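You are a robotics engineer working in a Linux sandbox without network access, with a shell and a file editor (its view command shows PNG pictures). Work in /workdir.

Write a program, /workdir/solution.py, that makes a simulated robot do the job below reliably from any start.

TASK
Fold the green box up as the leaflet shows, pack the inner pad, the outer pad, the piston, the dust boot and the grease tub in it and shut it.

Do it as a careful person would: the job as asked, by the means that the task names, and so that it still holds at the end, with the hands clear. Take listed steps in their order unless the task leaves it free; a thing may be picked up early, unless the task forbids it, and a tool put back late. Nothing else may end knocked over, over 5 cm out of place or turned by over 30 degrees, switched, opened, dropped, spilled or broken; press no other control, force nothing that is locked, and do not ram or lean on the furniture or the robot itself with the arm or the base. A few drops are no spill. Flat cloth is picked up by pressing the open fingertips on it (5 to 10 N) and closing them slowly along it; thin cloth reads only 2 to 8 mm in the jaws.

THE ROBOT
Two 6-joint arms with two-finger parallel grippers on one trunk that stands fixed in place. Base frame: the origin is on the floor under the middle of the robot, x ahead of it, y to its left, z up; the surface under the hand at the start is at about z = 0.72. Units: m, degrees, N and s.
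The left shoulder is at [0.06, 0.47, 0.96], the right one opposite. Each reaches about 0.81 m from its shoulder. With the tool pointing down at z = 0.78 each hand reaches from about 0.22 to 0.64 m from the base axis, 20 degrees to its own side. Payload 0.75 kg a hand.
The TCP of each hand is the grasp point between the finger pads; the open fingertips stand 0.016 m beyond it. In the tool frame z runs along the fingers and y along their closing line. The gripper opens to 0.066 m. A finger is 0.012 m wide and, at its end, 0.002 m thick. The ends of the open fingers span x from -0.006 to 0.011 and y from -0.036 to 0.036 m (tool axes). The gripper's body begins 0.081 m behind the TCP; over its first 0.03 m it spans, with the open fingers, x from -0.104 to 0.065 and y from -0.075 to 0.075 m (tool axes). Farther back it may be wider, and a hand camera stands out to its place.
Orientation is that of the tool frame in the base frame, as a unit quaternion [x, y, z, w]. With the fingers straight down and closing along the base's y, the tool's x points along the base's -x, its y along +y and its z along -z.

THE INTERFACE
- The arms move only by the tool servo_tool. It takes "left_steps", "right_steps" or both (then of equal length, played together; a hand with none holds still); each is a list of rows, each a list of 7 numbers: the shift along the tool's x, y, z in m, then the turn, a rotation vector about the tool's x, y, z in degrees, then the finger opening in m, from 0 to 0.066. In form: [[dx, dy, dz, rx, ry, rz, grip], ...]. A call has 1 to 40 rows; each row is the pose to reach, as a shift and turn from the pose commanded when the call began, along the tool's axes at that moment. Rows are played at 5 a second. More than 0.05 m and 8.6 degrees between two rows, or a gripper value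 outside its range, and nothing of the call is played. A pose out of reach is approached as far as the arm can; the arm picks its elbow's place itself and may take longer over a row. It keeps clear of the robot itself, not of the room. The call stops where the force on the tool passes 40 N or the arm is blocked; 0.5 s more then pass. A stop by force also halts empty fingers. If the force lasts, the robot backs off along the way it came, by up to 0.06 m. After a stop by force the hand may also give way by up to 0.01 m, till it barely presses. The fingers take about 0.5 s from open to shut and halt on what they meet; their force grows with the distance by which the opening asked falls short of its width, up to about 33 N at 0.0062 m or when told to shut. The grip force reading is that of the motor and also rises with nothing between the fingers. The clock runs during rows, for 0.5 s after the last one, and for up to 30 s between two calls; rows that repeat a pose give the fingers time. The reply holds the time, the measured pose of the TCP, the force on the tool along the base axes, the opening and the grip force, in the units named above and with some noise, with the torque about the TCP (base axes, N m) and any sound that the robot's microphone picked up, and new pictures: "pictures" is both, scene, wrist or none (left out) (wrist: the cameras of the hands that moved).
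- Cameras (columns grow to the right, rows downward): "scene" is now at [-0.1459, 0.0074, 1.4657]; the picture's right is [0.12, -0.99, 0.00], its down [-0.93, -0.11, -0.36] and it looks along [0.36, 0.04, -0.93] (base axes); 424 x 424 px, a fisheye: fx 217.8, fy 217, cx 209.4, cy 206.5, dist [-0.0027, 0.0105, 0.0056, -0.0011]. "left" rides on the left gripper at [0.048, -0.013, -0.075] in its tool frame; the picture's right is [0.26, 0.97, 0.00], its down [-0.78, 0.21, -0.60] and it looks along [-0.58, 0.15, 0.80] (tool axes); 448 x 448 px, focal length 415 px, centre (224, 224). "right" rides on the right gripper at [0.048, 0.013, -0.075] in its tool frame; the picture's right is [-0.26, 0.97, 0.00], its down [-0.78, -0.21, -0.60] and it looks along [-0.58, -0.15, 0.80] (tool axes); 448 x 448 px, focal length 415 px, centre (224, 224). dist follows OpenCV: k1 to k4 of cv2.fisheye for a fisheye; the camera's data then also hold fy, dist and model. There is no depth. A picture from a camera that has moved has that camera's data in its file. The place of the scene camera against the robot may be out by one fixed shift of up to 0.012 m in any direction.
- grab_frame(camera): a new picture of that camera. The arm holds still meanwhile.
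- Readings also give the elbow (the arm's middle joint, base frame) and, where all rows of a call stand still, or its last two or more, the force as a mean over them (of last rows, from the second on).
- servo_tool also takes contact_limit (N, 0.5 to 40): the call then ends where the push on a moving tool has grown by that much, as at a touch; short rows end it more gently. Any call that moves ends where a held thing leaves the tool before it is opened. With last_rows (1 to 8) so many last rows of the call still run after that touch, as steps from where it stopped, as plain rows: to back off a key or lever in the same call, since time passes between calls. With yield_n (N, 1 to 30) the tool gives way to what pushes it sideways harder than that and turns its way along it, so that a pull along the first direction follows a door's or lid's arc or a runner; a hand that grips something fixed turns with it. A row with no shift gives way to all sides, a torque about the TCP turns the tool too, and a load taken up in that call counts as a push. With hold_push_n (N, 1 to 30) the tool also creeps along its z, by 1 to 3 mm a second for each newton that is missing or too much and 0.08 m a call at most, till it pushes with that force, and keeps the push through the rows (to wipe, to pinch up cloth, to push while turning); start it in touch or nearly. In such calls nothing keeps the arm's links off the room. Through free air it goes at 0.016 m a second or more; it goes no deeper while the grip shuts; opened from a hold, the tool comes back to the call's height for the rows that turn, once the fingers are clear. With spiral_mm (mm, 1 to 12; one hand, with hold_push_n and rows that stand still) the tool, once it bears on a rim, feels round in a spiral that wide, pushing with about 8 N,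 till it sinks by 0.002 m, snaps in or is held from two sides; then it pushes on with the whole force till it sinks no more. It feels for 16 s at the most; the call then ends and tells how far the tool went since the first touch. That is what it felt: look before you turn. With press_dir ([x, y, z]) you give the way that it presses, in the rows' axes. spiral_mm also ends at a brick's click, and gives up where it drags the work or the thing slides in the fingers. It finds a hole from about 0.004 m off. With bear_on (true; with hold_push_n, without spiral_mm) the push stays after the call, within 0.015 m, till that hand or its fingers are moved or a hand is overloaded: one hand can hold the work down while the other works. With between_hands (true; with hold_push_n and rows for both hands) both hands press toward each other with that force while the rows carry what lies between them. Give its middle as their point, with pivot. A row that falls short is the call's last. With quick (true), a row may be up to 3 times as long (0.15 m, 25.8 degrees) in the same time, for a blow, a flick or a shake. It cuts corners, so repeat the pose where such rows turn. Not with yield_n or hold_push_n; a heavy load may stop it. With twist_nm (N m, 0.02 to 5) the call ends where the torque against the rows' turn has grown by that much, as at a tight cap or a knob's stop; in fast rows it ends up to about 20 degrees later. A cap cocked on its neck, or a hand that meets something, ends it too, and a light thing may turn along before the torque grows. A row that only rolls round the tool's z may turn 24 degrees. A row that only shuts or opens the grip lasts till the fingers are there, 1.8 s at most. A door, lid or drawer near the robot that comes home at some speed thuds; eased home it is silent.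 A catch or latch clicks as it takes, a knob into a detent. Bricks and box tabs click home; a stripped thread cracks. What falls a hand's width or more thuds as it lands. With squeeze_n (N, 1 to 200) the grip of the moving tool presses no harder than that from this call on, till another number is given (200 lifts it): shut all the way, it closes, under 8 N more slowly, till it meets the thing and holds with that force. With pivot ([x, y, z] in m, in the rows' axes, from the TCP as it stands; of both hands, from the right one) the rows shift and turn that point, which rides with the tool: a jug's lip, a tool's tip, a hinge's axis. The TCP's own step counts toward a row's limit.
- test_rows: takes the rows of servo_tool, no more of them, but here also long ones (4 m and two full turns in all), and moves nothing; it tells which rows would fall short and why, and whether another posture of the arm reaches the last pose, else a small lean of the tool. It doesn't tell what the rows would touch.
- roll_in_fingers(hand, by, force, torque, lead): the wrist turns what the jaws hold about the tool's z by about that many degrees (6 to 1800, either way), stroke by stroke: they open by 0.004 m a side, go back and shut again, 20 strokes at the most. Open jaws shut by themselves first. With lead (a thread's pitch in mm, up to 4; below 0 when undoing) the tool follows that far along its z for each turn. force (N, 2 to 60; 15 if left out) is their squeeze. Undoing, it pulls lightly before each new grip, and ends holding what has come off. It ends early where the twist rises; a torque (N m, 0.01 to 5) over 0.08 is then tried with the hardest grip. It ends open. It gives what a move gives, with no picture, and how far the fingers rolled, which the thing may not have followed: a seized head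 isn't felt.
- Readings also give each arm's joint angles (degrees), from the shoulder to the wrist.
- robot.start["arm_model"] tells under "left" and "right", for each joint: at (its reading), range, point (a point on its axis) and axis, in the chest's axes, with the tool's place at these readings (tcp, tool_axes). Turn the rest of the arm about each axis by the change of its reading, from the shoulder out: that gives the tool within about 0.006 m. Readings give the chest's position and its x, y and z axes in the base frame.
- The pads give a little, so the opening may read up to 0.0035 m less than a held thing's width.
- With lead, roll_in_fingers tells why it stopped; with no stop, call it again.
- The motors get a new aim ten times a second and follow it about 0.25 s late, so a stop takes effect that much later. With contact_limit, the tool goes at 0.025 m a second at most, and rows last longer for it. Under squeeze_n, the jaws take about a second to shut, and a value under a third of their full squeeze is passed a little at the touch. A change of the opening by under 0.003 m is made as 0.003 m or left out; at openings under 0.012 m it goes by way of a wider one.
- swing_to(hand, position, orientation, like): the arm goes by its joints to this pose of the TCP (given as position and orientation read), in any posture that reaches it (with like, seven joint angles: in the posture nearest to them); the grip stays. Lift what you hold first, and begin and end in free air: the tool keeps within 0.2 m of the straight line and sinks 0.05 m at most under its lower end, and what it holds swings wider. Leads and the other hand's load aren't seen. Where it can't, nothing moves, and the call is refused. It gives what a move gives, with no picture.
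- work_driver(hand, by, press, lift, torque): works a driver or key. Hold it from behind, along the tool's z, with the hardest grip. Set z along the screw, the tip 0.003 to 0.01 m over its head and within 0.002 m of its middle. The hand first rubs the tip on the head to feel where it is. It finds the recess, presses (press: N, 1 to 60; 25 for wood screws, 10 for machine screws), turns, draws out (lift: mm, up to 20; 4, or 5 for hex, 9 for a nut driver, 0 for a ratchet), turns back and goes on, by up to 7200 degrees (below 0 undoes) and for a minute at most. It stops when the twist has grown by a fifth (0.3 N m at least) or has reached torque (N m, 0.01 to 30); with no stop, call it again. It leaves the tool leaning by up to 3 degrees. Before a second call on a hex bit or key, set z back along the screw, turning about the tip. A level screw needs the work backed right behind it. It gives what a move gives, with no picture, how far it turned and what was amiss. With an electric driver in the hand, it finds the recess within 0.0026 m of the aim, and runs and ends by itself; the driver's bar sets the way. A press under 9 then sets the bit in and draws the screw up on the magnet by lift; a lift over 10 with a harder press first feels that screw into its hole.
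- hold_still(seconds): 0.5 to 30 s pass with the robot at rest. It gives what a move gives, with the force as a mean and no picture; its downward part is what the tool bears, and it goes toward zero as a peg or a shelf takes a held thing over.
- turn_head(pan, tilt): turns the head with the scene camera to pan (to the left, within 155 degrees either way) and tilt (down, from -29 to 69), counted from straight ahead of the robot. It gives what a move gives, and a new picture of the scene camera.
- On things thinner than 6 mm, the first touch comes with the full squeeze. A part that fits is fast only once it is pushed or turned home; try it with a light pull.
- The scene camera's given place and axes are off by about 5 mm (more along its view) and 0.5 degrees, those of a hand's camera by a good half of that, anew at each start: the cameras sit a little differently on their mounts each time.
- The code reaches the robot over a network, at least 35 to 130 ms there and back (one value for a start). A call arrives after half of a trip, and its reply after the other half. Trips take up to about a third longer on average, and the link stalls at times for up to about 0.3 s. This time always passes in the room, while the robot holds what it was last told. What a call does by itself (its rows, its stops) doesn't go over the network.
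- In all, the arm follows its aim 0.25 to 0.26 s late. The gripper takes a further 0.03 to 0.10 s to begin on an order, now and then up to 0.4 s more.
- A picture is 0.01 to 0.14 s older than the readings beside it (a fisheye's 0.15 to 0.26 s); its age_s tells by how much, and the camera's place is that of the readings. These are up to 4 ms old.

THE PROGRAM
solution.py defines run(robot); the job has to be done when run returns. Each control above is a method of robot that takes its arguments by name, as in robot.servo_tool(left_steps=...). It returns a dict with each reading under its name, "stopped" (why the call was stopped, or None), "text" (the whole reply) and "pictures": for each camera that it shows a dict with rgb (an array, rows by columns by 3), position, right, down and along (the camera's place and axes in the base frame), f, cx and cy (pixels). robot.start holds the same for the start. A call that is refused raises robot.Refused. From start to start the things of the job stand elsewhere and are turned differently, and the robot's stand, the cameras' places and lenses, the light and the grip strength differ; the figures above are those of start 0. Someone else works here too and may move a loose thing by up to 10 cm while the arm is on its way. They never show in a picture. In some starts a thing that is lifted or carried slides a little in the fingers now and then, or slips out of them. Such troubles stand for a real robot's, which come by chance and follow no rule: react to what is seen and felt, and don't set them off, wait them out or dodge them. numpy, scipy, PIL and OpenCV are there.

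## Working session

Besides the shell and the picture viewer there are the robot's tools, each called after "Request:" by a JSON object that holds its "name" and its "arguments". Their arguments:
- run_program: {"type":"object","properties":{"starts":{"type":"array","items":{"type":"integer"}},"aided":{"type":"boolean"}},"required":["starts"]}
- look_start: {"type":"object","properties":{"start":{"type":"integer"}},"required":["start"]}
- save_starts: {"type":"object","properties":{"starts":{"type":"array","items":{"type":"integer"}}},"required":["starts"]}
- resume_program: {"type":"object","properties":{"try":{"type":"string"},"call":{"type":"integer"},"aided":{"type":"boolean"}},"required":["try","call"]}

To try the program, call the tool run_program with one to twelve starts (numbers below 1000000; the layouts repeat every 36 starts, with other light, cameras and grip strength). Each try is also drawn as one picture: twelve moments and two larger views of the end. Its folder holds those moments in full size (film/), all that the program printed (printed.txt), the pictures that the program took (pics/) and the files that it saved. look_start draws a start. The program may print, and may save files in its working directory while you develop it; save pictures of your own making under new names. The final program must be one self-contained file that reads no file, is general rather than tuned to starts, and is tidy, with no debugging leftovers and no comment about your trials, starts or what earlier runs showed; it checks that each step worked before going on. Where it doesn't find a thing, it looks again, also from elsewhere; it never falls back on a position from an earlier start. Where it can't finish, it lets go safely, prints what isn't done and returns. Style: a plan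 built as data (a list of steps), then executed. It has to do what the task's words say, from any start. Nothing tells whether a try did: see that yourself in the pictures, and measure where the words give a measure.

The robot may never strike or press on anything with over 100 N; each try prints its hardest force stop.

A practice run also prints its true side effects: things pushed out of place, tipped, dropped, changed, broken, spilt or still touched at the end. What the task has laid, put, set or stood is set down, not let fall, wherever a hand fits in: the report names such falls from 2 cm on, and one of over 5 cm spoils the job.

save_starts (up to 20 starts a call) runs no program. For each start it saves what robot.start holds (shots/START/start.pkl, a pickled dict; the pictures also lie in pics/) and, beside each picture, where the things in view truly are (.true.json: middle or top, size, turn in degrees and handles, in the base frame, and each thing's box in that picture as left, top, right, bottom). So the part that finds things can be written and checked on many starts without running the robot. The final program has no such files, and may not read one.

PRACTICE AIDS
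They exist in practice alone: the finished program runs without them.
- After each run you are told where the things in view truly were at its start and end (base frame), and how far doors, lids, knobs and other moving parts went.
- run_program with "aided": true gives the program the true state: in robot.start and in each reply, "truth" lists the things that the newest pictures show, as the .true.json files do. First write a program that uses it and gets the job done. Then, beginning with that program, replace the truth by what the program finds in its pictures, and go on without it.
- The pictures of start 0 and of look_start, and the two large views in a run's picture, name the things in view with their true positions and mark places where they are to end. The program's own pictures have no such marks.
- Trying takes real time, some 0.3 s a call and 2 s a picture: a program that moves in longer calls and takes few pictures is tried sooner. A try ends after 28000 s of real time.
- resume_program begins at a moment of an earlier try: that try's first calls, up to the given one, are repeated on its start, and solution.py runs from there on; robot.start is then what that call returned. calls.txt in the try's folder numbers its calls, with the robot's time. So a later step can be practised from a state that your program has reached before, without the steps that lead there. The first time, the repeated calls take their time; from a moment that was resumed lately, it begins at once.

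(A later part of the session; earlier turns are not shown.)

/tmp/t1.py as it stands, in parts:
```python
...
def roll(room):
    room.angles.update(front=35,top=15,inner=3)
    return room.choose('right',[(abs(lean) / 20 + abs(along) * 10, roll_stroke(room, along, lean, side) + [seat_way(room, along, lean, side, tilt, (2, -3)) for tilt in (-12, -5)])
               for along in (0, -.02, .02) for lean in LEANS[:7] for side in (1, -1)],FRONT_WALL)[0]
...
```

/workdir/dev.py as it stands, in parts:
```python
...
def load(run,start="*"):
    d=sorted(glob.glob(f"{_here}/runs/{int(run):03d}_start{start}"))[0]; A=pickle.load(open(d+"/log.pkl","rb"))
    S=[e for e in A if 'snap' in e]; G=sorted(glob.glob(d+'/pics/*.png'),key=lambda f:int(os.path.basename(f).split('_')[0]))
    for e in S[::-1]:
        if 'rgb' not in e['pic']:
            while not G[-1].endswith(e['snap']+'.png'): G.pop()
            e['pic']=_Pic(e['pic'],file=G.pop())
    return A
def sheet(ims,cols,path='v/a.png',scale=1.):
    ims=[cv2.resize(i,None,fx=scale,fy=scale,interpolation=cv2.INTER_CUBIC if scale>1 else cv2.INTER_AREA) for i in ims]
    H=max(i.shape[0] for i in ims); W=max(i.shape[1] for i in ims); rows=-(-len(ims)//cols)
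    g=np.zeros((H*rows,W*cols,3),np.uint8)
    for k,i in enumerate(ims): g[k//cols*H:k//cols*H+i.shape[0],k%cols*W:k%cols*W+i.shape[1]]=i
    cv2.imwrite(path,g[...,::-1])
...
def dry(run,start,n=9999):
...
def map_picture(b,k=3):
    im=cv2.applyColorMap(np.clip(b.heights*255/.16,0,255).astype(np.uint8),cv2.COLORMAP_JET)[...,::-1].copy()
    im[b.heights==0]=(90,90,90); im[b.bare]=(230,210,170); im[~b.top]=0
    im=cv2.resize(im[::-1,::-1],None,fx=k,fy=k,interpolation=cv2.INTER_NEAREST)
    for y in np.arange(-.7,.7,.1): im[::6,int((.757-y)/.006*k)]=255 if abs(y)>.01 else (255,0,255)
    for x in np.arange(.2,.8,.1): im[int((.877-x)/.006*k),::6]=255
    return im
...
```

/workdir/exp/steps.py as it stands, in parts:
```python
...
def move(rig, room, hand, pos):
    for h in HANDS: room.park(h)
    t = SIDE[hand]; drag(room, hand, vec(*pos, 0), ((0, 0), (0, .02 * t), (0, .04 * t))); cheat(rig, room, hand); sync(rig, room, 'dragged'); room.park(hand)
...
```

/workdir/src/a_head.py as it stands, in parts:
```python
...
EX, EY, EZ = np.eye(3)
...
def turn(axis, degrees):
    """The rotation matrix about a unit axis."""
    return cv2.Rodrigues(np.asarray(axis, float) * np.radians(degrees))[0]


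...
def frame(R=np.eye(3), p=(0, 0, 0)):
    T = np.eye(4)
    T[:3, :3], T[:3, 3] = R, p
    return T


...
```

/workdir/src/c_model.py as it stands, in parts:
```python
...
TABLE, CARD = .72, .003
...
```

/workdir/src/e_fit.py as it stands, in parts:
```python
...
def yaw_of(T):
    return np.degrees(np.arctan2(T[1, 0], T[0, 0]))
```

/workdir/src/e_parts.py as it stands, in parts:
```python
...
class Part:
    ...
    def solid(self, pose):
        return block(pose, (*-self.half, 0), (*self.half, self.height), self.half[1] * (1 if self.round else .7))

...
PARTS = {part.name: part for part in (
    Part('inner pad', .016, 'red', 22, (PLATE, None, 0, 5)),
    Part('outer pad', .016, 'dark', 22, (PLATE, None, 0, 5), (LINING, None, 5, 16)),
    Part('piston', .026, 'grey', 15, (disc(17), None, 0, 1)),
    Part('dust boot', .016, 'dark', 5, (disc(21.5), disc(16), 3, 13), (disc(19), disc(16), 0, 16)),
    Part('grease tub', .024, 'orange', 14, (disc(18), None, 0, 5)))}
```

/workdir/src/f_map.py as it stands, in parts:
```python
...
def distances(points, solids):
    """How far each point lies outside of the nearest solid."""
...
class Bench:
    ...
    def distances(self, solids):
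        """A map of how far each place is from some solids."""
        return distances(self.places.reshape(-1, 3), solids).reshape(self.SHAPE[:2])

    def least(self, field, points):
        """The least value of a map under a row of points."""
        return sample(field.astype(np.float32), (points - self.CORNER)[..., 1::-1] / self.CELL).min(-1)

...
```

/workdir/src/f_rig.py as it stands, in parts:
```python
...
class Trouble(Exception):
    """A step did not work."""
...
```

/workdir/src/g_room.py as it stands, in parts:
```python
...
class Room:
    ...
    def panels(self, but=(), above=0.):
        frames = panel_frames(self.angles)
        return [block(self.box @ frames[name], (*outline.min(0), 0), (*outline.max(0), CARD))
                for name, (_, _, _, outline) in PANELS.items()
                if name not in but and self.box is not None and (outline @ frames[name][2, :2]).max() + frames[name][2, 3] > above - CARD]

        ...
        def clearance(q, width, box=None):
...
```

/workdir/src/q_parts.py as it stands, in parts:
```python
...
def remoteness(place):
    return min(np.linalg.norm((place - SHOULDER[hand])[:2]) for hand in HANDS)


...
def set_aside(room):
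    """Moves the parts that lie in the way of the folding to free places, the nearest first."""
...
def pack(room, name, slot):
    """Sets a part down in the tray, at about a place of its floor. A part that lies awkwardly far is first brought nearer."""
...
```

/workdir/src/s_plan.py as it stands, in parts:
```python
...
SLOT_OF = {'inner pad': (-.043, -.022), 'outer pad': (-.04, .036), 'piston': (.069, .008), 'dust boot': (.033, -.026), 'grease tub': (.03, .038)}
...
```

View /tmp/tray.png

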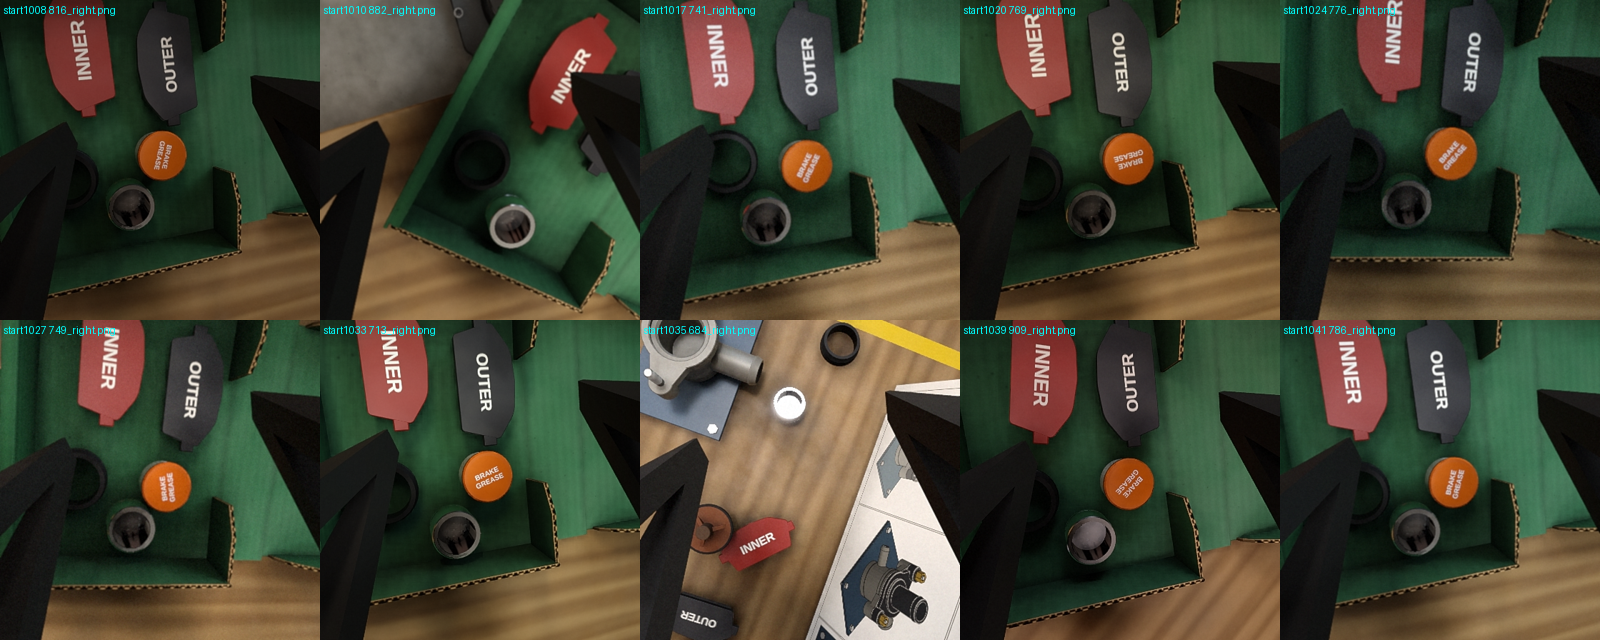

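```bash
cd /workdir && cp solution.py old/solution_078.py && cp -r src old/src_078 && cat dry.sh && ls exp && cat dev.py | head -80 && cat src/e_parts.py | sed -n 1,60p
```

```text
#!/bin/bash
# dry.sh RUN:START ... : dry runs, two at a time
cd /workdir; printf '%s\n' "$@" | OMP_NUM_THREADS=1 xargs -P2 -I{} sh -c 'a={}; python3 -u tools_d1.py ${a%:*} ${a#*:} > /tmp/dry_${a#*:}.txt 2>&1'
for a in "$@"; do echo "## $a"; grep -v "^== \|^slide\|^pair\| slack \|inspect" /tmp/dry_${a#*:}.txt | cut -c1-130; done
c1.py
c2.py
c3.py
c4.py
c5.py
c6.py
c7.py
c8.py
c9.py
calib.py
d1.py
d2.py
d3.py
devkit.py
e1.py
e2.py
e3.py
e4.py
e5.py
e6.py
e7.py
e8.py
e_move0.old
f1.py
fric.py
full.py
g1.py
h1.py
lidfail.py
m_crease_onehand.old
m_crease_pinch.old
n_ears_grip.old
n_ears_sweep.old
s2.py
side1.py
side2.py
side3.py
side4.py
side5.py
side6.py
side7.py
side8.py
side9.py
steps.py
survey.py
import glob,os,sys,pickle,json
_here=os.path.dirname(os.path.abspath(__file__))
for _f in sorted(glob.glob(_here+'/src/[a-y]_*.py')): exec(compile(open(_f).read(),_f,'exec'))
np.set_printoptions(precision=3,suppress=True,linewidth=170)
exec(open(_here+'/exp/devkit.py').read())
class _Pic(dict):
    def __missing__(s,k):
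        if k!='rgb': raise KeyError(k)
        return cv2.imread(s['file'])[...,::-1].copy()
def load(run,start="*"):
    d=sorted(glob.glob(f"{_here}/runs/{int(run):03d}_start{start}"))[0]; A=pickle.load(open(d+"/log.pkl","rb"))
    S=[e for e in A if 'snap' in e]; G=sorted(glob.glob(d+'/pics/*.png'),key=lambda f:int(os.path.basename(f).split('_')[0]))
    for e in S[::-1]:
        if 'rgb' not in e['pic']:
            while not G[-1].endswith(e['snap']+'.png'): G.pop()
            e['pic']=_Pic(e['pic'],file=G.pop())
    return A
def sheet(ims,cols,path='v/a.png',scale=1.):
    ims=[cv2.resize(i,None,fx=scale,fy=scale,interpolation=cv2.INTER_CUBIC if scale>1 else cv2.INTER_AREA) for i in ims]
    H=max(i.shape[0] for i in ims); W=max(i.shape[1] for i in ims); rows=-(-len(ims)//cols)
    g=np.zeros((H*rows,W*cols,3),np.uint8)
    for k,i in enumerate(ims): g[k//cols*H:k//cols*H+i.shape[0],k%cols*W:k%cols*W+i.shape[1]]=i
    cv2.imwrite(path,g[...,::-1])
def gam(i,g=.6): return (255*(i/255.)**g).astype(np.uint8)
def draw(view,C,B,angles={},scale=1):
    im=cv2.resize(gam(np.clip(view.rgb,0,255),.75),None,fx=scale,fy=scale,interpolation=cv2.INTER_CUBIC)
    panel,P,uv,n=visible_rim(view,inv(C)@B,panel_frames(angles))
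    for (u,v) in (uv+.5)*scale-.5: cv2.circle(im,(int(round(u)),int(round(v))),1,(255,0,255),-1)
    return im
def view_of(e):
    v=View(e['pic'],e['pose']); v.hidden=np.unpackbits(e['hidden'])[:v.light.size].reshape(v.light.shape).astype(np.float32); v.hand=e['snap']; v.q=e['q']; return v
def arm_of(e,h):
    a=Arm(h); vars(a).update(e['arms'][h]); return a
def box_of(e):
    s=pickle.loads(e['state']); return s['box'] if isinstance(s,dict) else s
def tips(run,h,lo=0,hi=999):
    for e in load(run):
        if 'reply' in e and lo<=e['n']<=hi and e['state'] and box_of(e) is not None:
            a=arm_of(e,h); B=box_of(e); T=inv(B)@a.pose
            print(e['n'],*[(apply(T,TIP+EY*s*a.width/2)*1000).round(1) for s in (-1,1)],'z',T[:3,2].round(2),'F',(B[:3,:3].T@a.force).round(),'g',e['reply'][h+'_grasp_force'],'w',round(a.width*1000,1),'ask',round(a.grip*1000,1))
def dry(run,start,n=9999):
    A=load(run,start); e=[e for e in A if 'reply' in e and e['n']<=n][-1]
    rig=Rig.__new__(Rig); rig.arm={h:arm_of(e,h) for h in HANDS}; rig.log=[]; rig.tints={c:[] for c in (*HANDS,'scene')}; rig.carrying=False; rig.clicks=e.get('clicks',0); rig.reply=e['reply']; rig.rows=0; rig.trace=[]; rig.scene_error=e['scene_error']
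    def send(tracks,**o):
        rig.rows+=max(map(len,tracks.values()))+3
        for h,t in tracks.items():
            a=rig.arm[h]; a.command,a.grip=t[-1]; a.q=a.goal; a.width=a.grip
        return True
    rig.send=send; rig.look=lambda c:None; rig.wait=lambda s:setattr(rig,"rows",rig.rows+5*s); room=Room(rig); vars(room).update(pickle.loads(e['state'])); room.bench=unpack_bench(A[-1]['bench'])
    return rig,room
def sync(*a): pass
_base={}
def fresh(box,angles,src=(65,0),parts=False):
    if src not in _base: _base[src]=dry(*src)
    rig,room=_base[src]; room.box=frame(turn(EZ,box[2]),(box[0],box[1],TABLE)); room.angles=dict(angles)
    if not parts: room.parts={}
    for h,a in rig.arm.items(): a.q=a.goal=a.joints(PARK[h]); a.command=PARK[h]; a.grip=a.width=0.
    return rig,room
def trial(box,angles,f,src=(65,0)):
    import io,contextlib,re
    rig,room=fresh(box,angles,src); o=io.StringIO()
    with contextlib.redirect_stdout(o):
        try: r=f(room)
        except Trouble as e: r=np.inf
    if r is None: r=sum(map(float,re.findall(r'cost (\S+)',o.getvalue())))
    return '  -  ' if r>99 else '%5.1f'%r
def table(title,angles,fs,xs=(.36,.38,.40,.42),ys=(-.02,.02,.06,.1,.14,.18),yaw=0,src=(65,0)):
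    print(title,'yaw',yaw,'| y',ys)
    for x in xs: print('%.2f'%x,' | '.join(''.join(trial((x,y,yaw),angles,f,src) for y in ys) for f in fs),flush=True)
def map_picture(b,k=3):
    im=cv2.applyColorMap(np.clip(b.heights*255/.16,0,255).astype(np.uint8),cv2.COLORMAP_JET)[...,::-1].copy()
    im[b.heights==0]=(90,90,90); im[b.bare]=(230,210,170); im[~b.top]=0
    im=cv2.resize(im[::-1,::-1],None,fx=k,fy=k,interpolation=cv2.INTER_NEAREST)
    for y in np.arange(-.7,.7,.1): im[::6,int((.757-y)/.006*k)]=255 if abs(y)>.01 else (255,0,255)
    for x in np.arange(.2,.8,.1): im[int((.877-x)/.006*k),::6]=255
    return im
def why(room,hand,stroke,touch):
    arm,other=room.rig.arm[hand],room.rig.arm[OTHER[hand]]; js=[None]
    for w in stroke: js.append(arm.joints(w.pose,js[-1]))
    js=js[1:]; s=[slack(q) for q in js]; k=int(np.argmin(s)); out='slack %.0f@%d %s'%(s[k],k,None if js[k] is None else js[k].round())
# ---------------------------------------------------------------- finding the parts
# A part is an upright solid of one tone. Its pose is the one at which that tone ends just where its outline should be seen.

def ramp(x, zero, one):
    return np.clip((x - zero) / (one - zero), 0, 1)


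def hues(view):
    """For each pixel, how far red outweighs green and green outweighs blue, apart from the camera's tint."""
    r, g, b = (channel + 4 for channel in view.channels())
    return np.log(r / g) - float(view.tint[0]), np.log(g / b) - float(view.tint[1])


def tint_of(view, wood=vec(.25, .41)):
    """How far the hues of the bench in front of the robot are off those of its wood; None if little of it shows."""
    rows, columns = np.indices(view.light.shape)[:, ::4, ::4]
    x, y, _ = np.moveaxis(view.onto(np.stack([columns, rows], -1), TABLE), -1, 0)
    off = np.stack(hues(view), -1)[::4, ::4] - wood
    bare = (np.abs(off) < (.22, .26)).all(-1) & (view.light[::4, ::4] > 50) & (np.abs(x - .45) < .2) & (np.abs(y) < .4)
    return np.median(off[bare], 0) if bare.sum() > 200 else None


@lru_cache(2)
def tones(view):
    """For each pixel, from 0 to 1, how far it has each of the tones that tell the things on the bench apart."""
    (warm, yellow), light = hues(view), view.light
    tinge, relief = np.abs(warm + yellow), light / (cv2.dilate(light, np.ones((5, 5))) + 1)
    return {'red': ramp(warm, .35, .6) * ramp(yellow, .45, .25),
            'orange': np.maximum(ramp(warm, .3, .48) * ramp(yellow, .45, .65), ramp(view.channels()[0], 211, 241) * ramp(warm, .15, .22)),
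            'dark': np.maximum(ramp(tinge, .5, .3) * ramp(np.abs(warm), .3, .2) * ramp(light, 150, 110),
                               ramp(relief, .7, .5) * ramp(light, 80, 50)),
            'grey': ramp(tinge, .42, .2) * ramp(np.abs(warm), .3, .18),
            'blue': ramp(warm, -.05, -.12) * ramp(yellow, -.08, -.16),
            'yellow': ramp(warm, -.05, .05) * ramp(warm, .46, .38) * ramp(yellow, .56, .66),
            'wood': ramp(warm, .1, .16) * ramp(warm, .46, .38) * ramp(yellow, .17, .25) * ramp(yellow, .66, .56) * ramp(light, 12, 20)}


def disc(radius):
    return np.array([(np.cos(a), np.sin(a)) for a in np.radians(np.arange(0, 360, 15))]) * radius


class Part:
    """A loose part. Its layers of the one tone are each an outline, a hole and two depths under its top, in millimetres."""

    def __init__(self, name, height, tone, squeeze, *layers):
        self.name, self.height, self.tone, self.squeeze, self.layers = name, height, tone, squeeze, layers
        self.half = np.max(layers[0][0], 0) / 1000
        self.round = np.ptp(self.half) < .002

    def solid(self, pose):
        return block(pose, (*-self.half, 0), (*self.half, self.height), self.half[1] * (1 if self.round else .7))

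    def rim(self, pose):
        return apply(pose, np.pad(np.array(self.layers[0][0]) / 1000, ((0, 0), (0, 1))))

    def balls(self, pose, radius=.007):
        """Balls that fill the part's rim, each as its middle and its radius."""
        rim = np.array(self.layers[0][0])[::2] / 1000
        rim *= 1 - radius / np.linalg.norm(rim, axis=1, keepdims=True)
        return np.array([(*apply(pose, (x, y, z)), radius) for x, y in rim for z in (radius, self.height - radius)])
```

```bash
cd /workdir && sed -n 125,180p src/g_room.py; cat src/r_stage.py; cat build.sh; ls runs/07[245]_*/log.pkl | wc -l
```

```text
        return best

    def best(self, hand, options, touch, what):
        stroke = self.choose(hand, options, touch)[1]
        if stroke is None:
            raise Trouble(f'the {hand} hand cannot get at the {what}')
        print(what, hand, (stroke[0][0] if isinstance(stroke, tuple) else stroke[0]).pose[:3, 2].round(2), self.note)  # DEV
        return stroke

    def route(self, hand, start, end, width):
        """Postures that lead through free air from one to another; None if there is no such way."""
        arm, clearance = self.rig.arm[hand], self.gauge(hand)
        ends = min(clearance(q, width) for q in (start, end))

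        def lifted(q, height):
            return arm.joints(frame(p=(0, SIDE[hand] * height[1], height[0])) @ arm.true_pose(q), q)

        def worst(route):
            legs = [a + (b - a) * s for a, b in zip(route, route[1:]) for s in np.linspace(0, 1, 3 + int(np.abs(b - a).max() / 5))]
            return min(clearance(q, width) for q in legs)

        def routes():
            yield [start, end]
            for via in ([], *([np.r_[arm.joints(pose)[:5], (start[5] + end[5]) / 2]] for pose in (PARK[hand], DRAWN_IN[hand]))):
                for height in ((.04, 0), (.06, .05), (.1, .02), (.1, .1), (.16, .08), (.14, .18)):
                    yield [start, lifted(start, height), *via, lifted(end, height), end]

        best = (-np.inf, None)
        for route in routes():
            if min(map(slack, route[1:])) > 1:
                best = max(best, (worst(route), route), key=lambda pair: pair[0])
                if best[0] > min(.02, ends - .001):
                    break
        return best[1] if best[0] >= min(.003, ends - .002) else None

    def travel(self, hand, goal, grip=None):
        """Takes a hand through free air to a pose."""
        arm = self.rig.arm[hand]
        if arm.astray:
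            self.rig.swing(hand, raised(arm.read, .01), arm.q)
        grip = arm.grip if grip is None else grip
        route, rows = self.route(hand, arm.goal, arm.joints(goal), max(grip, arm.width)), []
        if route is None:
            raise Trouble(f'the {hand} hand finds no free way')
        for q in route[1:]:
            rows += self.rig.track(hand, self.rig.sweep(hand, q), grip, after=rows)
        if not self.rig.send({hand: rows}):
            raise Trouble(f'the {hand} hand was stopped on its way')

    def park(self, hand):
        if self.rig.arm[hand].astray or np.linalg.norm(self.rig.arm[hand].aim - PARK[hand]) > .01:
            self.travel(hand, PARK[hand])


# ---------------------------------------------------------------- where the box lies for each piece of the work

# The places of the floor's middle at which both arms work best, if nothing is in the way.
STAGES = {'side': (.36, .11), 'ears': (.417, .06), 'front': (.32, .06), 'wings': (.397, -.095), 'lid': (.34, -.01)}
SHIFTS = sorted((vec(x, y, 0) * .014 for x in range(-2, 6) for y in range(-2, 7)), key=np.linalg.norm)


def low_rim(angles):
    """Points along the outline of the box as it is folded so far."""
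    frames = panel_frames(angles)
    rims = [(name, a + (b - a) * s) for name, (*_, outline) in PANELS.items() for a, b in zip(outline, np.roll(outline, 1, 0)) for s in np.linspace(0, 1, 8)]
    return np.array([apply(frames[name], (*point, CARD)) for name, point in rims])


def place_cost(room, start, pose, rim):
    """What it costs to slide the box close by other things, or to have it near the bench's edge."""
    gaps = np.array([room.bench.clearance(apply(blend(start, pose, s), rim)) for s in np.linspace(0, 1, 7)])
    passing, lying = (np.minimum(gaps[0], .014) - gaps.min(0)).max(), .012 - gaps[-1].min()
    return 400 * (max(0, passing) + max(0, lying)) + 150 * max(0, .06 - room.bench.support(pose[:3, 3]))


def rehearse(room, steps, angles, limit):
    """The cost of the hardest of some steps, with the box where room has it; nothing moves."""
    worst = 0.
    for step in steps:
        if step.holding and worst < limit:
            room.angles = dict(angles)
            worst = max(worst, room.pair(*step.holding(room, *step.arguments))[0])
        angles = angles | step.makes
    return worst


def choose_stages(room, easy=4.5):
    """Finds the place for each stage, and how far each spot of the bench is from where the box, or a finger beside it, will be."""
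    trial, angles, start, solids = Room(room.rig), {}, room.box, []
    room.rig.room = room  # DEV
    trial.bench = room.bench
    for stage, middle in STAGES.items():
        steps, rim, best = [step for step in PLAN if step.stage == stage], low_rim(angles), (np.inf, None)
        poses = [frame(p=shift + (*middle, TABLE)) for shift in SHIFTS]
        costs = [20 * np.linalg.norm(shift) + place_cost(room, start, pose, rim) for shift, pose in zip(SHIFTS, poses)]
        for k in np.argsort(costs):
            if costs[k] + easy < best[0]:
                trial.box = poses[k]
                best = min(best, (costs[k] + max(easy, rehearse(trial, steps, angles, best[0] - costs[k])), poses[k]), key=lambda pair: pair[0])
        if best[1] is None:
            raise Trouble(f'no room for the work on the {stage}')
        print('stage', stage, best[1][:2, 3].round(3), 'cost %.1f' % best[0])  # DEV
        frames = panel_frames(angles)
        for s in np.linspace(0, 1, 7):
            solids += [block(blend(start, best[1], s) @ frames[name], (*outline.min(0), 0), (*outline.max(0), CARD)) for name, (*_, outline) in PANELS.items()]
        room.stages[stage] = start = best[1]
        for step in steps:
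            angles = angles | step.makes
    solids.append(block(room.stages['front'], (-.06, -.22, 0), (.06, 0, CARD)))
    room.work_area = room.bench.distances(solids)


#!/bin/bash
# build.sh exp/X.py [RUN:START:CALL|last ...]
cd /workdir; cat src/[a-y]_*.py exp/devkit.py > solution.py; X=$1; shift
if [ -n "$1" ]; then python3 - "$@" >> solution.py <<'P'
import sys,glob,zlib,base64,pickle
out=[]
for spec in sys.argv[1:]:
    run,start,call=spec.split(':')
    f=glob.glob(f'/workdir/runs/{int(run):03d}_start{start}')[0]; A=pickle.load(open(f+'/log.pkl','rb'))
    e=[e for e in A if 'reply' in e and (call=='last' or e['n']<=int(call))][-1]
    n=[int(l.split()[0]) for l in open(f+'/calls.txt') if l.split()[0].isdigit() and abs(float(l.split()[1])-e['reply']['time'])<.06 and 'grab' not in l][-1]
    b=pickle.dumps(dict(n=n,time=e['reply']['time'],arms=e['arms'],scene_error=e['scene_error'],clicks=e.get('clicks',0),state=pickle.loads(e['state']),bench=A[-1]['bench']))
    out.append(base64.b64encode(zlib.compress(b)).decode()); print('try',f.split('/')[-1],'call',n,file=sys.stderr)
print('RESUME =',repr(out))
P
else echo 'RESUME = None' >> solution.py; fi
cat $X >> solution.py; python3 -m py_compile solution.py
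28
```

```bash
cd /workdir && cat tools_d1.py; sed -n 60,127p src/e_parts.py; for d in runs/07[245]_*; do [ -f $d/log.pkl ] && echo -n "$(basename $d):$(grep -c . $d/out.txt):$(grep -m1 '^== 16' $d/out.txt | sed 's/.*call \([0-9]*\).*/\1/') "; done; grep -n "def back_off" -A22 src/*.py | cut -c1-190; grep -n "def look_at" -A28 src/h_survey.py | cut -c1-190
```

```text
import sys; sys.path.insert(0,'/workdir')
import dev; from dev import *
import time
def fake(room,name,move):
    if move is None: raise Trouble('no hand can move '+name)
    room.parts[name]=move[2]
def insp(room,hand,worked=(),near=()):
    room.unsure|=set(worked)
    for n in room.unsure:
        for m in CHAIN.get(n,(n,)): room.angles.setdefault(m,0.)
    loose = loose_folds(room)
    frames = panel_frames(room.angles); t=time.time()
    target = apply(room.box, np.mean([apply(frames[name], (*PANELS[name][3].mean(0), 0)) for name in near or worked or ('floor',)], 0))
    if 'back' in worked or len(sys.argv)>3:
        o=viewpoints(room,hand,target,loose,worked); room.rig.look=lambda c:1; ok=look_from(room,hand,o); print('   inspect',worked,len(o),ok,room.note[:28],(room.rig.arm[hand].aim@CAMERA[hand])[:3,2].round(2),'%.1fs'%(time.time()-t))
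    room.unsure=set()
    if room.angles.get('top')==80: room.rig.clicks=2
dev.move_part=fake; dev.confirm=lambda r:None; dev.inspect=insp; dev.still_in_place=lambda r:True
run,start=int(sys.argv[1]),int(sys.argv[2])
n=min(e['n'] for e in load(run,start) if 'reply' in e and e['state'] and pickle.loads(e['state']).get('step',2)>=2 and len(pickle.loads(e['state'])['parts'])==5)
rig,room=dry(run,start,n); room.unsure=set(); room.stages={}
if run<73:
    b=room.bench; H=np.round(b.heights/b.CELL); things,c=ndimage.label(H>0); w=2*ndimage.maximum(ndimage.distance_transform_edt(H>0),things,np.arange(c+1))
    H=np.maximum(H,ndimage.grey_dilation(np.where((w[things]<6.5)&(H>3),H,0),footprint=np.hypot(*np.indices((7,7))-3)<3.2))
    room.bench=unpack_bench(dict(top=b.top,bare=b.bare&(H==0),heights=H)); cv2.imwrite(f'v/map{start}.png',map_picture(room.bench,3)[...,::-1])
dev.find_again=lambda r,n:None
class R: Refused=KeyboardInterrupt; n=0
rig.robot=R
t=time.time(); print(carry_out(room,2), rig.rows//5, time.time()-t)
        return np.array([(*apply(pose, (x, y, z)), radius) for x, y in rim for z in (radius, self.height - radius)])

    def shadow(self, toward, yaw, cell, size):
        """A mask of the part as it shows in the plane of its top, from a camera that lies this far to the side for each unit of height."""
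        mask = np.zeros((2 * size + 1,) * 2, np.uint8)
        for outline, hole, start, end in self.layers:
            for depth in np.linspace(start, end, 2 + int((end - start) * np.linalg.norm(toward))):
                shapes = [(np.array(shape) @ turn(EZ, yaw)[:2, :2].T + toward * depth) / 1000 for shape in (outline, hole) if shape is not None]
                cv2.fillPoly(mask, [np.round((shape / cell + size) * 16).astype(np.int32) for shape in shapes], 1, shift=4)
        return mask

    def guesses(self, view, top, middle, reach, cell=.003):
        """The few places and turns at which a rough pattern of the part fits a picture best."""
        grid = np.arange(-reach - .06, reach + .06, cell)
        x, y = np.meshgrid(middle[0] + grid, middle[1] + grid)
        P = apply(inv(view.pose), np.stack([x, y, np.full(x.shape, top - self.layers[-1][3] / 2000)], -1))
        uv = view.pixels(P)
        known = view.inside(uv, 0) & (P[..., 2] > .02) & (sample(view.hidden, uv) < .5)
        tone, fits = (sample(tones(view)[self.tone], uv) * known).astype(np.float32), []
        yaws = [0] if self.round else range(0, 180, 15)
        for yaw in yaws:
            inside = self.shadow(np.zeros(2), yaw, cell, 20)
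            wide, wider = (cv2.dilate(cv2.morphologyEx(inside, cv2.MORPH_CLOSE, np.ones((13, 13))), cv2.getStructuringElement(cv2.MORPH_ELLIPSE, (k, k))) for k in (3, 7))
            fits.append(cv2.filter2D(tone, -1, inside / inside.sum() - (wider - wide) / (wider - wide).sum()))
        best, which = np.max(fits, 0), np.argmax(fits, 0)
        peaks = np.argwhere((best == cv2.dilate(best, np.ones((7, 7)))) & (best > .15) & (np.hypot(x - middle[0], y - middle[1]) < reach))
        peaks = sorted(map(tuple, peaks), key=lambda k: -best[k])[:4]
        return [vec(x[k], y[k], yaws[which[k]] + flip) for k in peaks for flip in ([0] if self.round else (0, 180))]

    def refine(self, view, top, pose, scales):
        """Shifts and turns a pose (x, y, yaw) until the tone ends most sharply at the part's outline. Gives it with that sharpness."""
        cell, size = .0005, 180
        mask = self.shadow((view.pose[:2, 3] - pose[:2]) / (view.pose[2, 3] - top), pose[2], cell, size)
        rim = np.vstack([c[::8, 0] for c in cv2.findContours(mask, cv2.RETR_LIST, cv2.CHAIN_APPROX_NONE)[0] if len(c) > 60])
        soft = cv2.GaussianBlur(mask.astype(np.float32), (0, 0), 3)
        normal = -np.stack([slope[rim[:, 1], rim[:, 0]] for slope in np.gradient(soft)[::-1]], 1)
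        normal /= np.linalg.norm(normal, axis=1, keepdims=True) + 1e-9
        probes, yaw = (rim - size) * cell + normal * vec(-.003, -.0014, .0008, .003)[:, None, None], pose[2]
        steps = np.array([(i, j, k) for i in (0, -1, 1) for j in (0, -1, 1) for k in ([0] if self.round else (0, -1, 1))]) * vec(.001, .001, 1.5)
        for scale in scales:
            poses = pose + scale * steps
            uv = view.project(np.array([apply(frame(turn(EZ, a - yaw), (x, y, top)), np.pad(probes, ((0, 0), (0, 0), (0, 1)))) for x, y, a in poses]))
            seen = (view.inside(uv, 0) & (sample(view.hidden, uv) < .5)).all(1)
            sharp = np.tensordot(sample(tones(view)[self.tone], uv), (.5, .5, -.5, -.5), (1, 0))
            score = (sharp * seen).sum(1) / np.maximum(seen.sum(1), .75 * len(rim))
            pose = poses[score.argmax()]
        return score.max(), pose

    def find(self, view, middle, reach, level=TABLE):
        """The part's pose within reach of a place, and how well it matches (0 to 1)."""
        top = level + self.height
        rough = [self.refine(view, top, guess, (3, 3, 3, 2, 1)) for guess in self.guesses(view, top, middle, reach)]
        if not rough:
            return None, 0.
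        score, (x, y, yaw) = self.refine(view, top, max(rough, key=lambda pair: pair[0])[1], (1, 1, .4, .4))
        return frame(turn(EZ, yaw), (x, y, level)), score


PLATE = _both([(32, -21), (36, -5.5), (44, -5.5), (44, 4), (39, 4), (37.5, 7), (23, 18.3), (8, 20.8)])
LINING = _both([(27.5, -17), (32, 4), (20, 14), (8, 16.5)])
PARTS = {part.name: part for part in (
    Part('inner pad', .016, 'red', 22, (PLATE, None, 0, 5)),
    Part('outer pad', .016, 'dark', 22, (PLATE, None, 0, 5), (LINING, None, 5, 16)),
    Part('piston', .026, 'grey', 15, (disc(17), None, 0, 1)),
    Part('dust boot', .016, 'dark', 5, (disc(21.5), disc(16), 3, 13), (disc(19), disc(16), 0, 16)),
    Part('grease tub', .024, 'orange', 14, (disc(18), None, 0, 5)))}


072_start1:256:340 072_start11:300:311 072_start12:305:356 072_start13:290:387 072_start15:24: 072_start16:297:389 072_start2:165:365 072_start21:296:412 072_start31:298:370 072_start4:286:418 072_start6:262:406 072_start8:296:387 074_start38:304:583 074_start39:257:464 074_start43:287:553 074_start57:333:612 074_start60:298:576 074_start64:289:550 074_start66:296:592 074_start68:286:582 074_start69:65: 074_start71:283:511 075_start103:379:595 075_start77:313:627 075_start90:309:590 075_start93:279:588 075_start94:299:610 075_start95:264:501 src/k_shift.py:129:def back_off(room, hand):
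src/k_shift.py-130-    """Takes a hand that is still low up out of its work."""
src/k_shift.py-131-    arm = room.rig.arm[hand]
src/k_shift.py-132-    height = apply(arm.pose, TIP)[2] - TABLE
src/k_shift.py-133-    if height < .065:
src/k_shift.py-134-        opening = min(WIDE, arm.width + .012) if arm.grip + .001 < arm.width else arm.grip
src/k_shift.py-135-        room.rig.follow(hand, [Way(arm.aim, opening, wait=3), Way(raised(arm.aim, .08 - height), opening, step=.012)], squeeze_n=200)
src/k_shift.py-136-
src/k_shift.py-137-
36:def look_at(room, hand, eye, target, roll=0):
37-    """A picture of a point from about a place, with the wrist rolled about so far."""
38-    arm, options = room.rig.arm[hand], []
39-    if room.rig.arm[OTHER[hand]].aim[1, 3] * SIDE[hand] > -.3:
40-        room.park(OTHER[hand])
41-    for back in (0, .2, .4):
42-        for pose in camera_poses(hand, eye + back * (SHOULDER[hand] + (.25, 0, .15) - eye), target, 12):
43-            q = arm.joints(pose)
44-            if slack(q) > 4 and q[4] > 12:
45-                options.append((5 * back + abs(q[5] - roll) / 60 + abs(q[3]) / 120, pose))
46-    return look_from(room, hand, options)
47-
48-
49-def blank_from_head(rig):
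50-    """A picture by the head in which the flat blank shows well, and the blank's pose in it."""
51-    for pan, tilt in ((10, 58), (35, 55), (-20, 55)):
52-        rig.take(rig.robot.turn_head(pan=pan, tilt=tilt))
53-        scene = rig.view(rig.reply, 'scene')
54-        pose, match = find_box(scene)
55-        if match > .4:
56-            return scene, Fit(scene, pose, box_spread=(.02, 5), camera_spread=(1e-4, .01)).pose
57-    raise Trouble('the blank is not in sight')
58-
59-
60-def get_bearings(room):
61-    """Finds the blank, and calibrates both arms on it. Does that again if the blank was moved meanwhile."""
62-    rig = room.rig
63-    for hand in HANDS:
64-        rig.swing(hand, PARK[hand])
```

```bash
cd /workdir && cat > /tmp/mc.py <<'E'
import sys,time,io,contextlib; sys.path.insert(0,'/workdir')
import dev; from dev import *
acts=[]
def fake(room,name,move):
    if move is None: raise Trouble('no hand can move '+name)
    room.parts[name]=move[2]; acts.append('mv:'+name[:4])
dev.move_part=fake; dev.confirm=lambda r:None
dev.find_again=lambda r,n:acts.append('rake:'+n[:4])
def state(run,start,step):
    n=min(e['n'] for e in load(run,start) if 'reply' in e and e['state'] and pickle.loads(e['state']).get('step',0)==step)
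    return n
def case(run,start,seed,step=16):
    n=state(run,start,step); rig,room=dry(run,start,n)
    rng=np.random.default_rng(seed+1000*start)
    names=list(PARTS)
    if step==16:
        room.box=room.stages['lid']; k=rng.integers(5)
        for m in names[:k]: room.parts[m]=room.box@frame(p=(*SLOT_OF[m],CARD))
    else: k=rng.integers(5)
    name=names[k]; part=PARTS[name]; b=room.bench
    for _ in range(500):
        a=rng.uniform(0,360); d=rng.uniform(.05,.1)
        pose=frame(turn(EZ,yaw_of(room.parts[name])+rng.uniform(-30,30)),room.parts[name][:3,3]+turn(EZ,a)@EX*d)
        rim=np.vstack([part.rim(pose),pose[:3,3]]); 
        pts=np.vstack([rim,(rim+np.roll(rim,1,0))/2])
        o=distances(pts+EZ*.001,[PARTS[m].solid(p) for m,p in room.parts.items() if m!=name]+room.panels()).min()
        inner=(pts-pose[:3,3])*(1-.008/np.maximum(np.linalg.norm(pts-pose[:3,3],axis=1,keepdims=True),.01))+pose[:3,3]
        if o>.003 and b.clearance(inner+EZ*.003).min()>0 and b.least(b.inland,rim)>.005 and pose[0,3]>.22 and remoteness(pose[:3,3])<.64: break
    room.parts[name]=pose
    return rig,room,name
if __name__=='__main__':
  step=int(sys.argv[1])
  for spec in sys.argv[2:]:
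    run,start,lo,hi=map(int,spec.split(':'))
    for seed in range(lo,hi):
        rig,room,name=case(run,start,seed,step); acts.clear(); t=time.time(); p=room.parts[name][:3,3].copy()
        with contextlib.redirect_stdout(io.StringIO()):
            try:
                pack(room,name,SLOT_OF[name]) if step==16 else set_aside(room)
                r='ok'
            except Trouble as e: r='FAIL '+str(e)
        print(f'{run}:{start}:{seed}:{seed+1}',name,p[:2].round(3),'%.2f'%remoteness(p),r,acts,'%.0fs'%(time.time()-t),flush=True)
E
export OMP_NUM_THREADS=1; (timeout 200 python3 /tmp/mc.py 16 74:60:0:10 74:64:0:10 74:66:0:10 75:77:0:10 75:103:0:10 > /tmp/mc1.txt 2>&1 &) ; timeout 200 python3 /tmp/mc.py 16 74:68:0:10 74:71:0:10 75:90:0:10 75:94:0:10 74:57:0:10 > /tmp/mc2.txt 2>&1; cat /tmp/mc1.txt /tmp/mc2.txt | grep -v " ok " ; cat /tmp/mc1.txt /tmp/mc2.txt | wc -l; head -5 /tmp/mc1.txt
```

```text
74:71:0:1 inner pad [ 0.63  -0.351] 0.58 FAIL no hand can reach the inner pad [] 2s
37
74:60:0:1 inner pad [ 0.456 -0.388] 0.40 ok ['mv:inne'] 1s
74:60:1:2 dust boot [ 0.501 -0.075] 0.59 ok ['mv:dust'] 20s
74:60:2:3 outer pad [ 0.576 -0.492] 0.52 ok ['mv:oute'] 2s
74:60:3:4 inner pad [ 0.566 -0.402] 0.51 ok ['mv:inne'] 1s
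74:60:4:5 piston [ 0.539 -0.363] 0.49 ok ['mv:pist'] 4s
```

```bash
cd /workdir && export OMP_NUM_THREADS=1; sed -i 's/^def state(run,start,step):/from functools import lru_cache as _lc\ndev.load=load=_lc(1)(load)\ndef state(run,start,step):/' /tmp/mc.py; (timeout 400 python3 /tmp/mc.py 16 74:66:0:12 75:77:0:12 75:103:0:8 75:93:0:12 74:39:0:12 74:43:0:12 > /tmp/mc3.txt 2>&1 &) ; timeout 400 python3 /tmp/mc.py 16 75:90:0:12 75:94:0:12 74:57:0:8 75:95:0:12 74:38:0:8 > /tmp/mc4.txt 2>&1; cat /tmp/mc[1-4].txt | grep  "FAIL\|rake\|Error" ; cat /tmp/mc[1-4].txt | wc -l
```

```text
74:68:7:8 inner pad [ 0.612 -0.187] 0.62 ok ['rake:inne', 'mv:inne'] 3s
74:71:0:1 inner pad [ 0.63  -0.351] 0.58 FAIL no hand can reach the inner pad [] 2s
75:77:8:9 outer pad [ 0.563 -0.488] 0.50 FAIL no hand can reach the outer pad [] 1s
75:103:6:7 inner pad [0.362 0.595] 0.33 FAIL the inner pad does not lie clear of the walls ['mv:inne', 'mv:inne', 'mv:inne'] 25s
75:93:9:10 outer pad [0.298 0.63 ] 0.29 FAIL no hand can reach the outer pad [] 1s
133
```

```bash
cd /workdir && cat > /tmp/mcv.py <<'E'
import sys; sys.path.insert(0,'/tmp'); sys.path.insert(0,'/workdir')
from mc import *
def c1035(run=74,start=60):
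    rig,room,name=case(run,start,0)
    for n,(x,y,a) in {'inner pad':(.549,-.443,45),'outer pad':(.519,-.544,180),'piston':(.533,-.291,0),'dust boot':(.563,-.204,0),'grease tub':(.328,-.379,0)}.items():
        room.parts[n]=frame(turn(EZ,a),(x,y,TABLE))
    return rig,room,'inner pad'
def pic(room,name,k=6):
    im=map_picture(room.bench,k)
    for n,p in room.parts.items():
        r=PARTS[n].rim(p); uv=np.c_[(.757-r[:,1])/.006*k,(.877-r[:,0])/.006*k]
        cv2.polylines(im,[uv.astype(np.int32)],True,(255,0,0) if n==name else (0,0,0),2)
    p=room.parts[name][:3,3]; u,v=int((.757-p[1])/.006*k),int((.877-p[0])/.006*k)
    im=np.pad(im,((200,200),(200,200),(0,0)))
    return im[v:v+400,u:u+400]
CASES=[lambda:c1035(75,77),lambda:case(74,71,0),lambda:case(75,77,8),lambda:case(75,103,6),lambda:case(75,93,9),lambda:c1035(74,71)]
if __name__=='__main__':
    sheet([pic(*c()[1:]) for c in CASES],3,'/tmp/v1.png')
E
python3 /tmp/mcv.py
```

```text
(no output)
```

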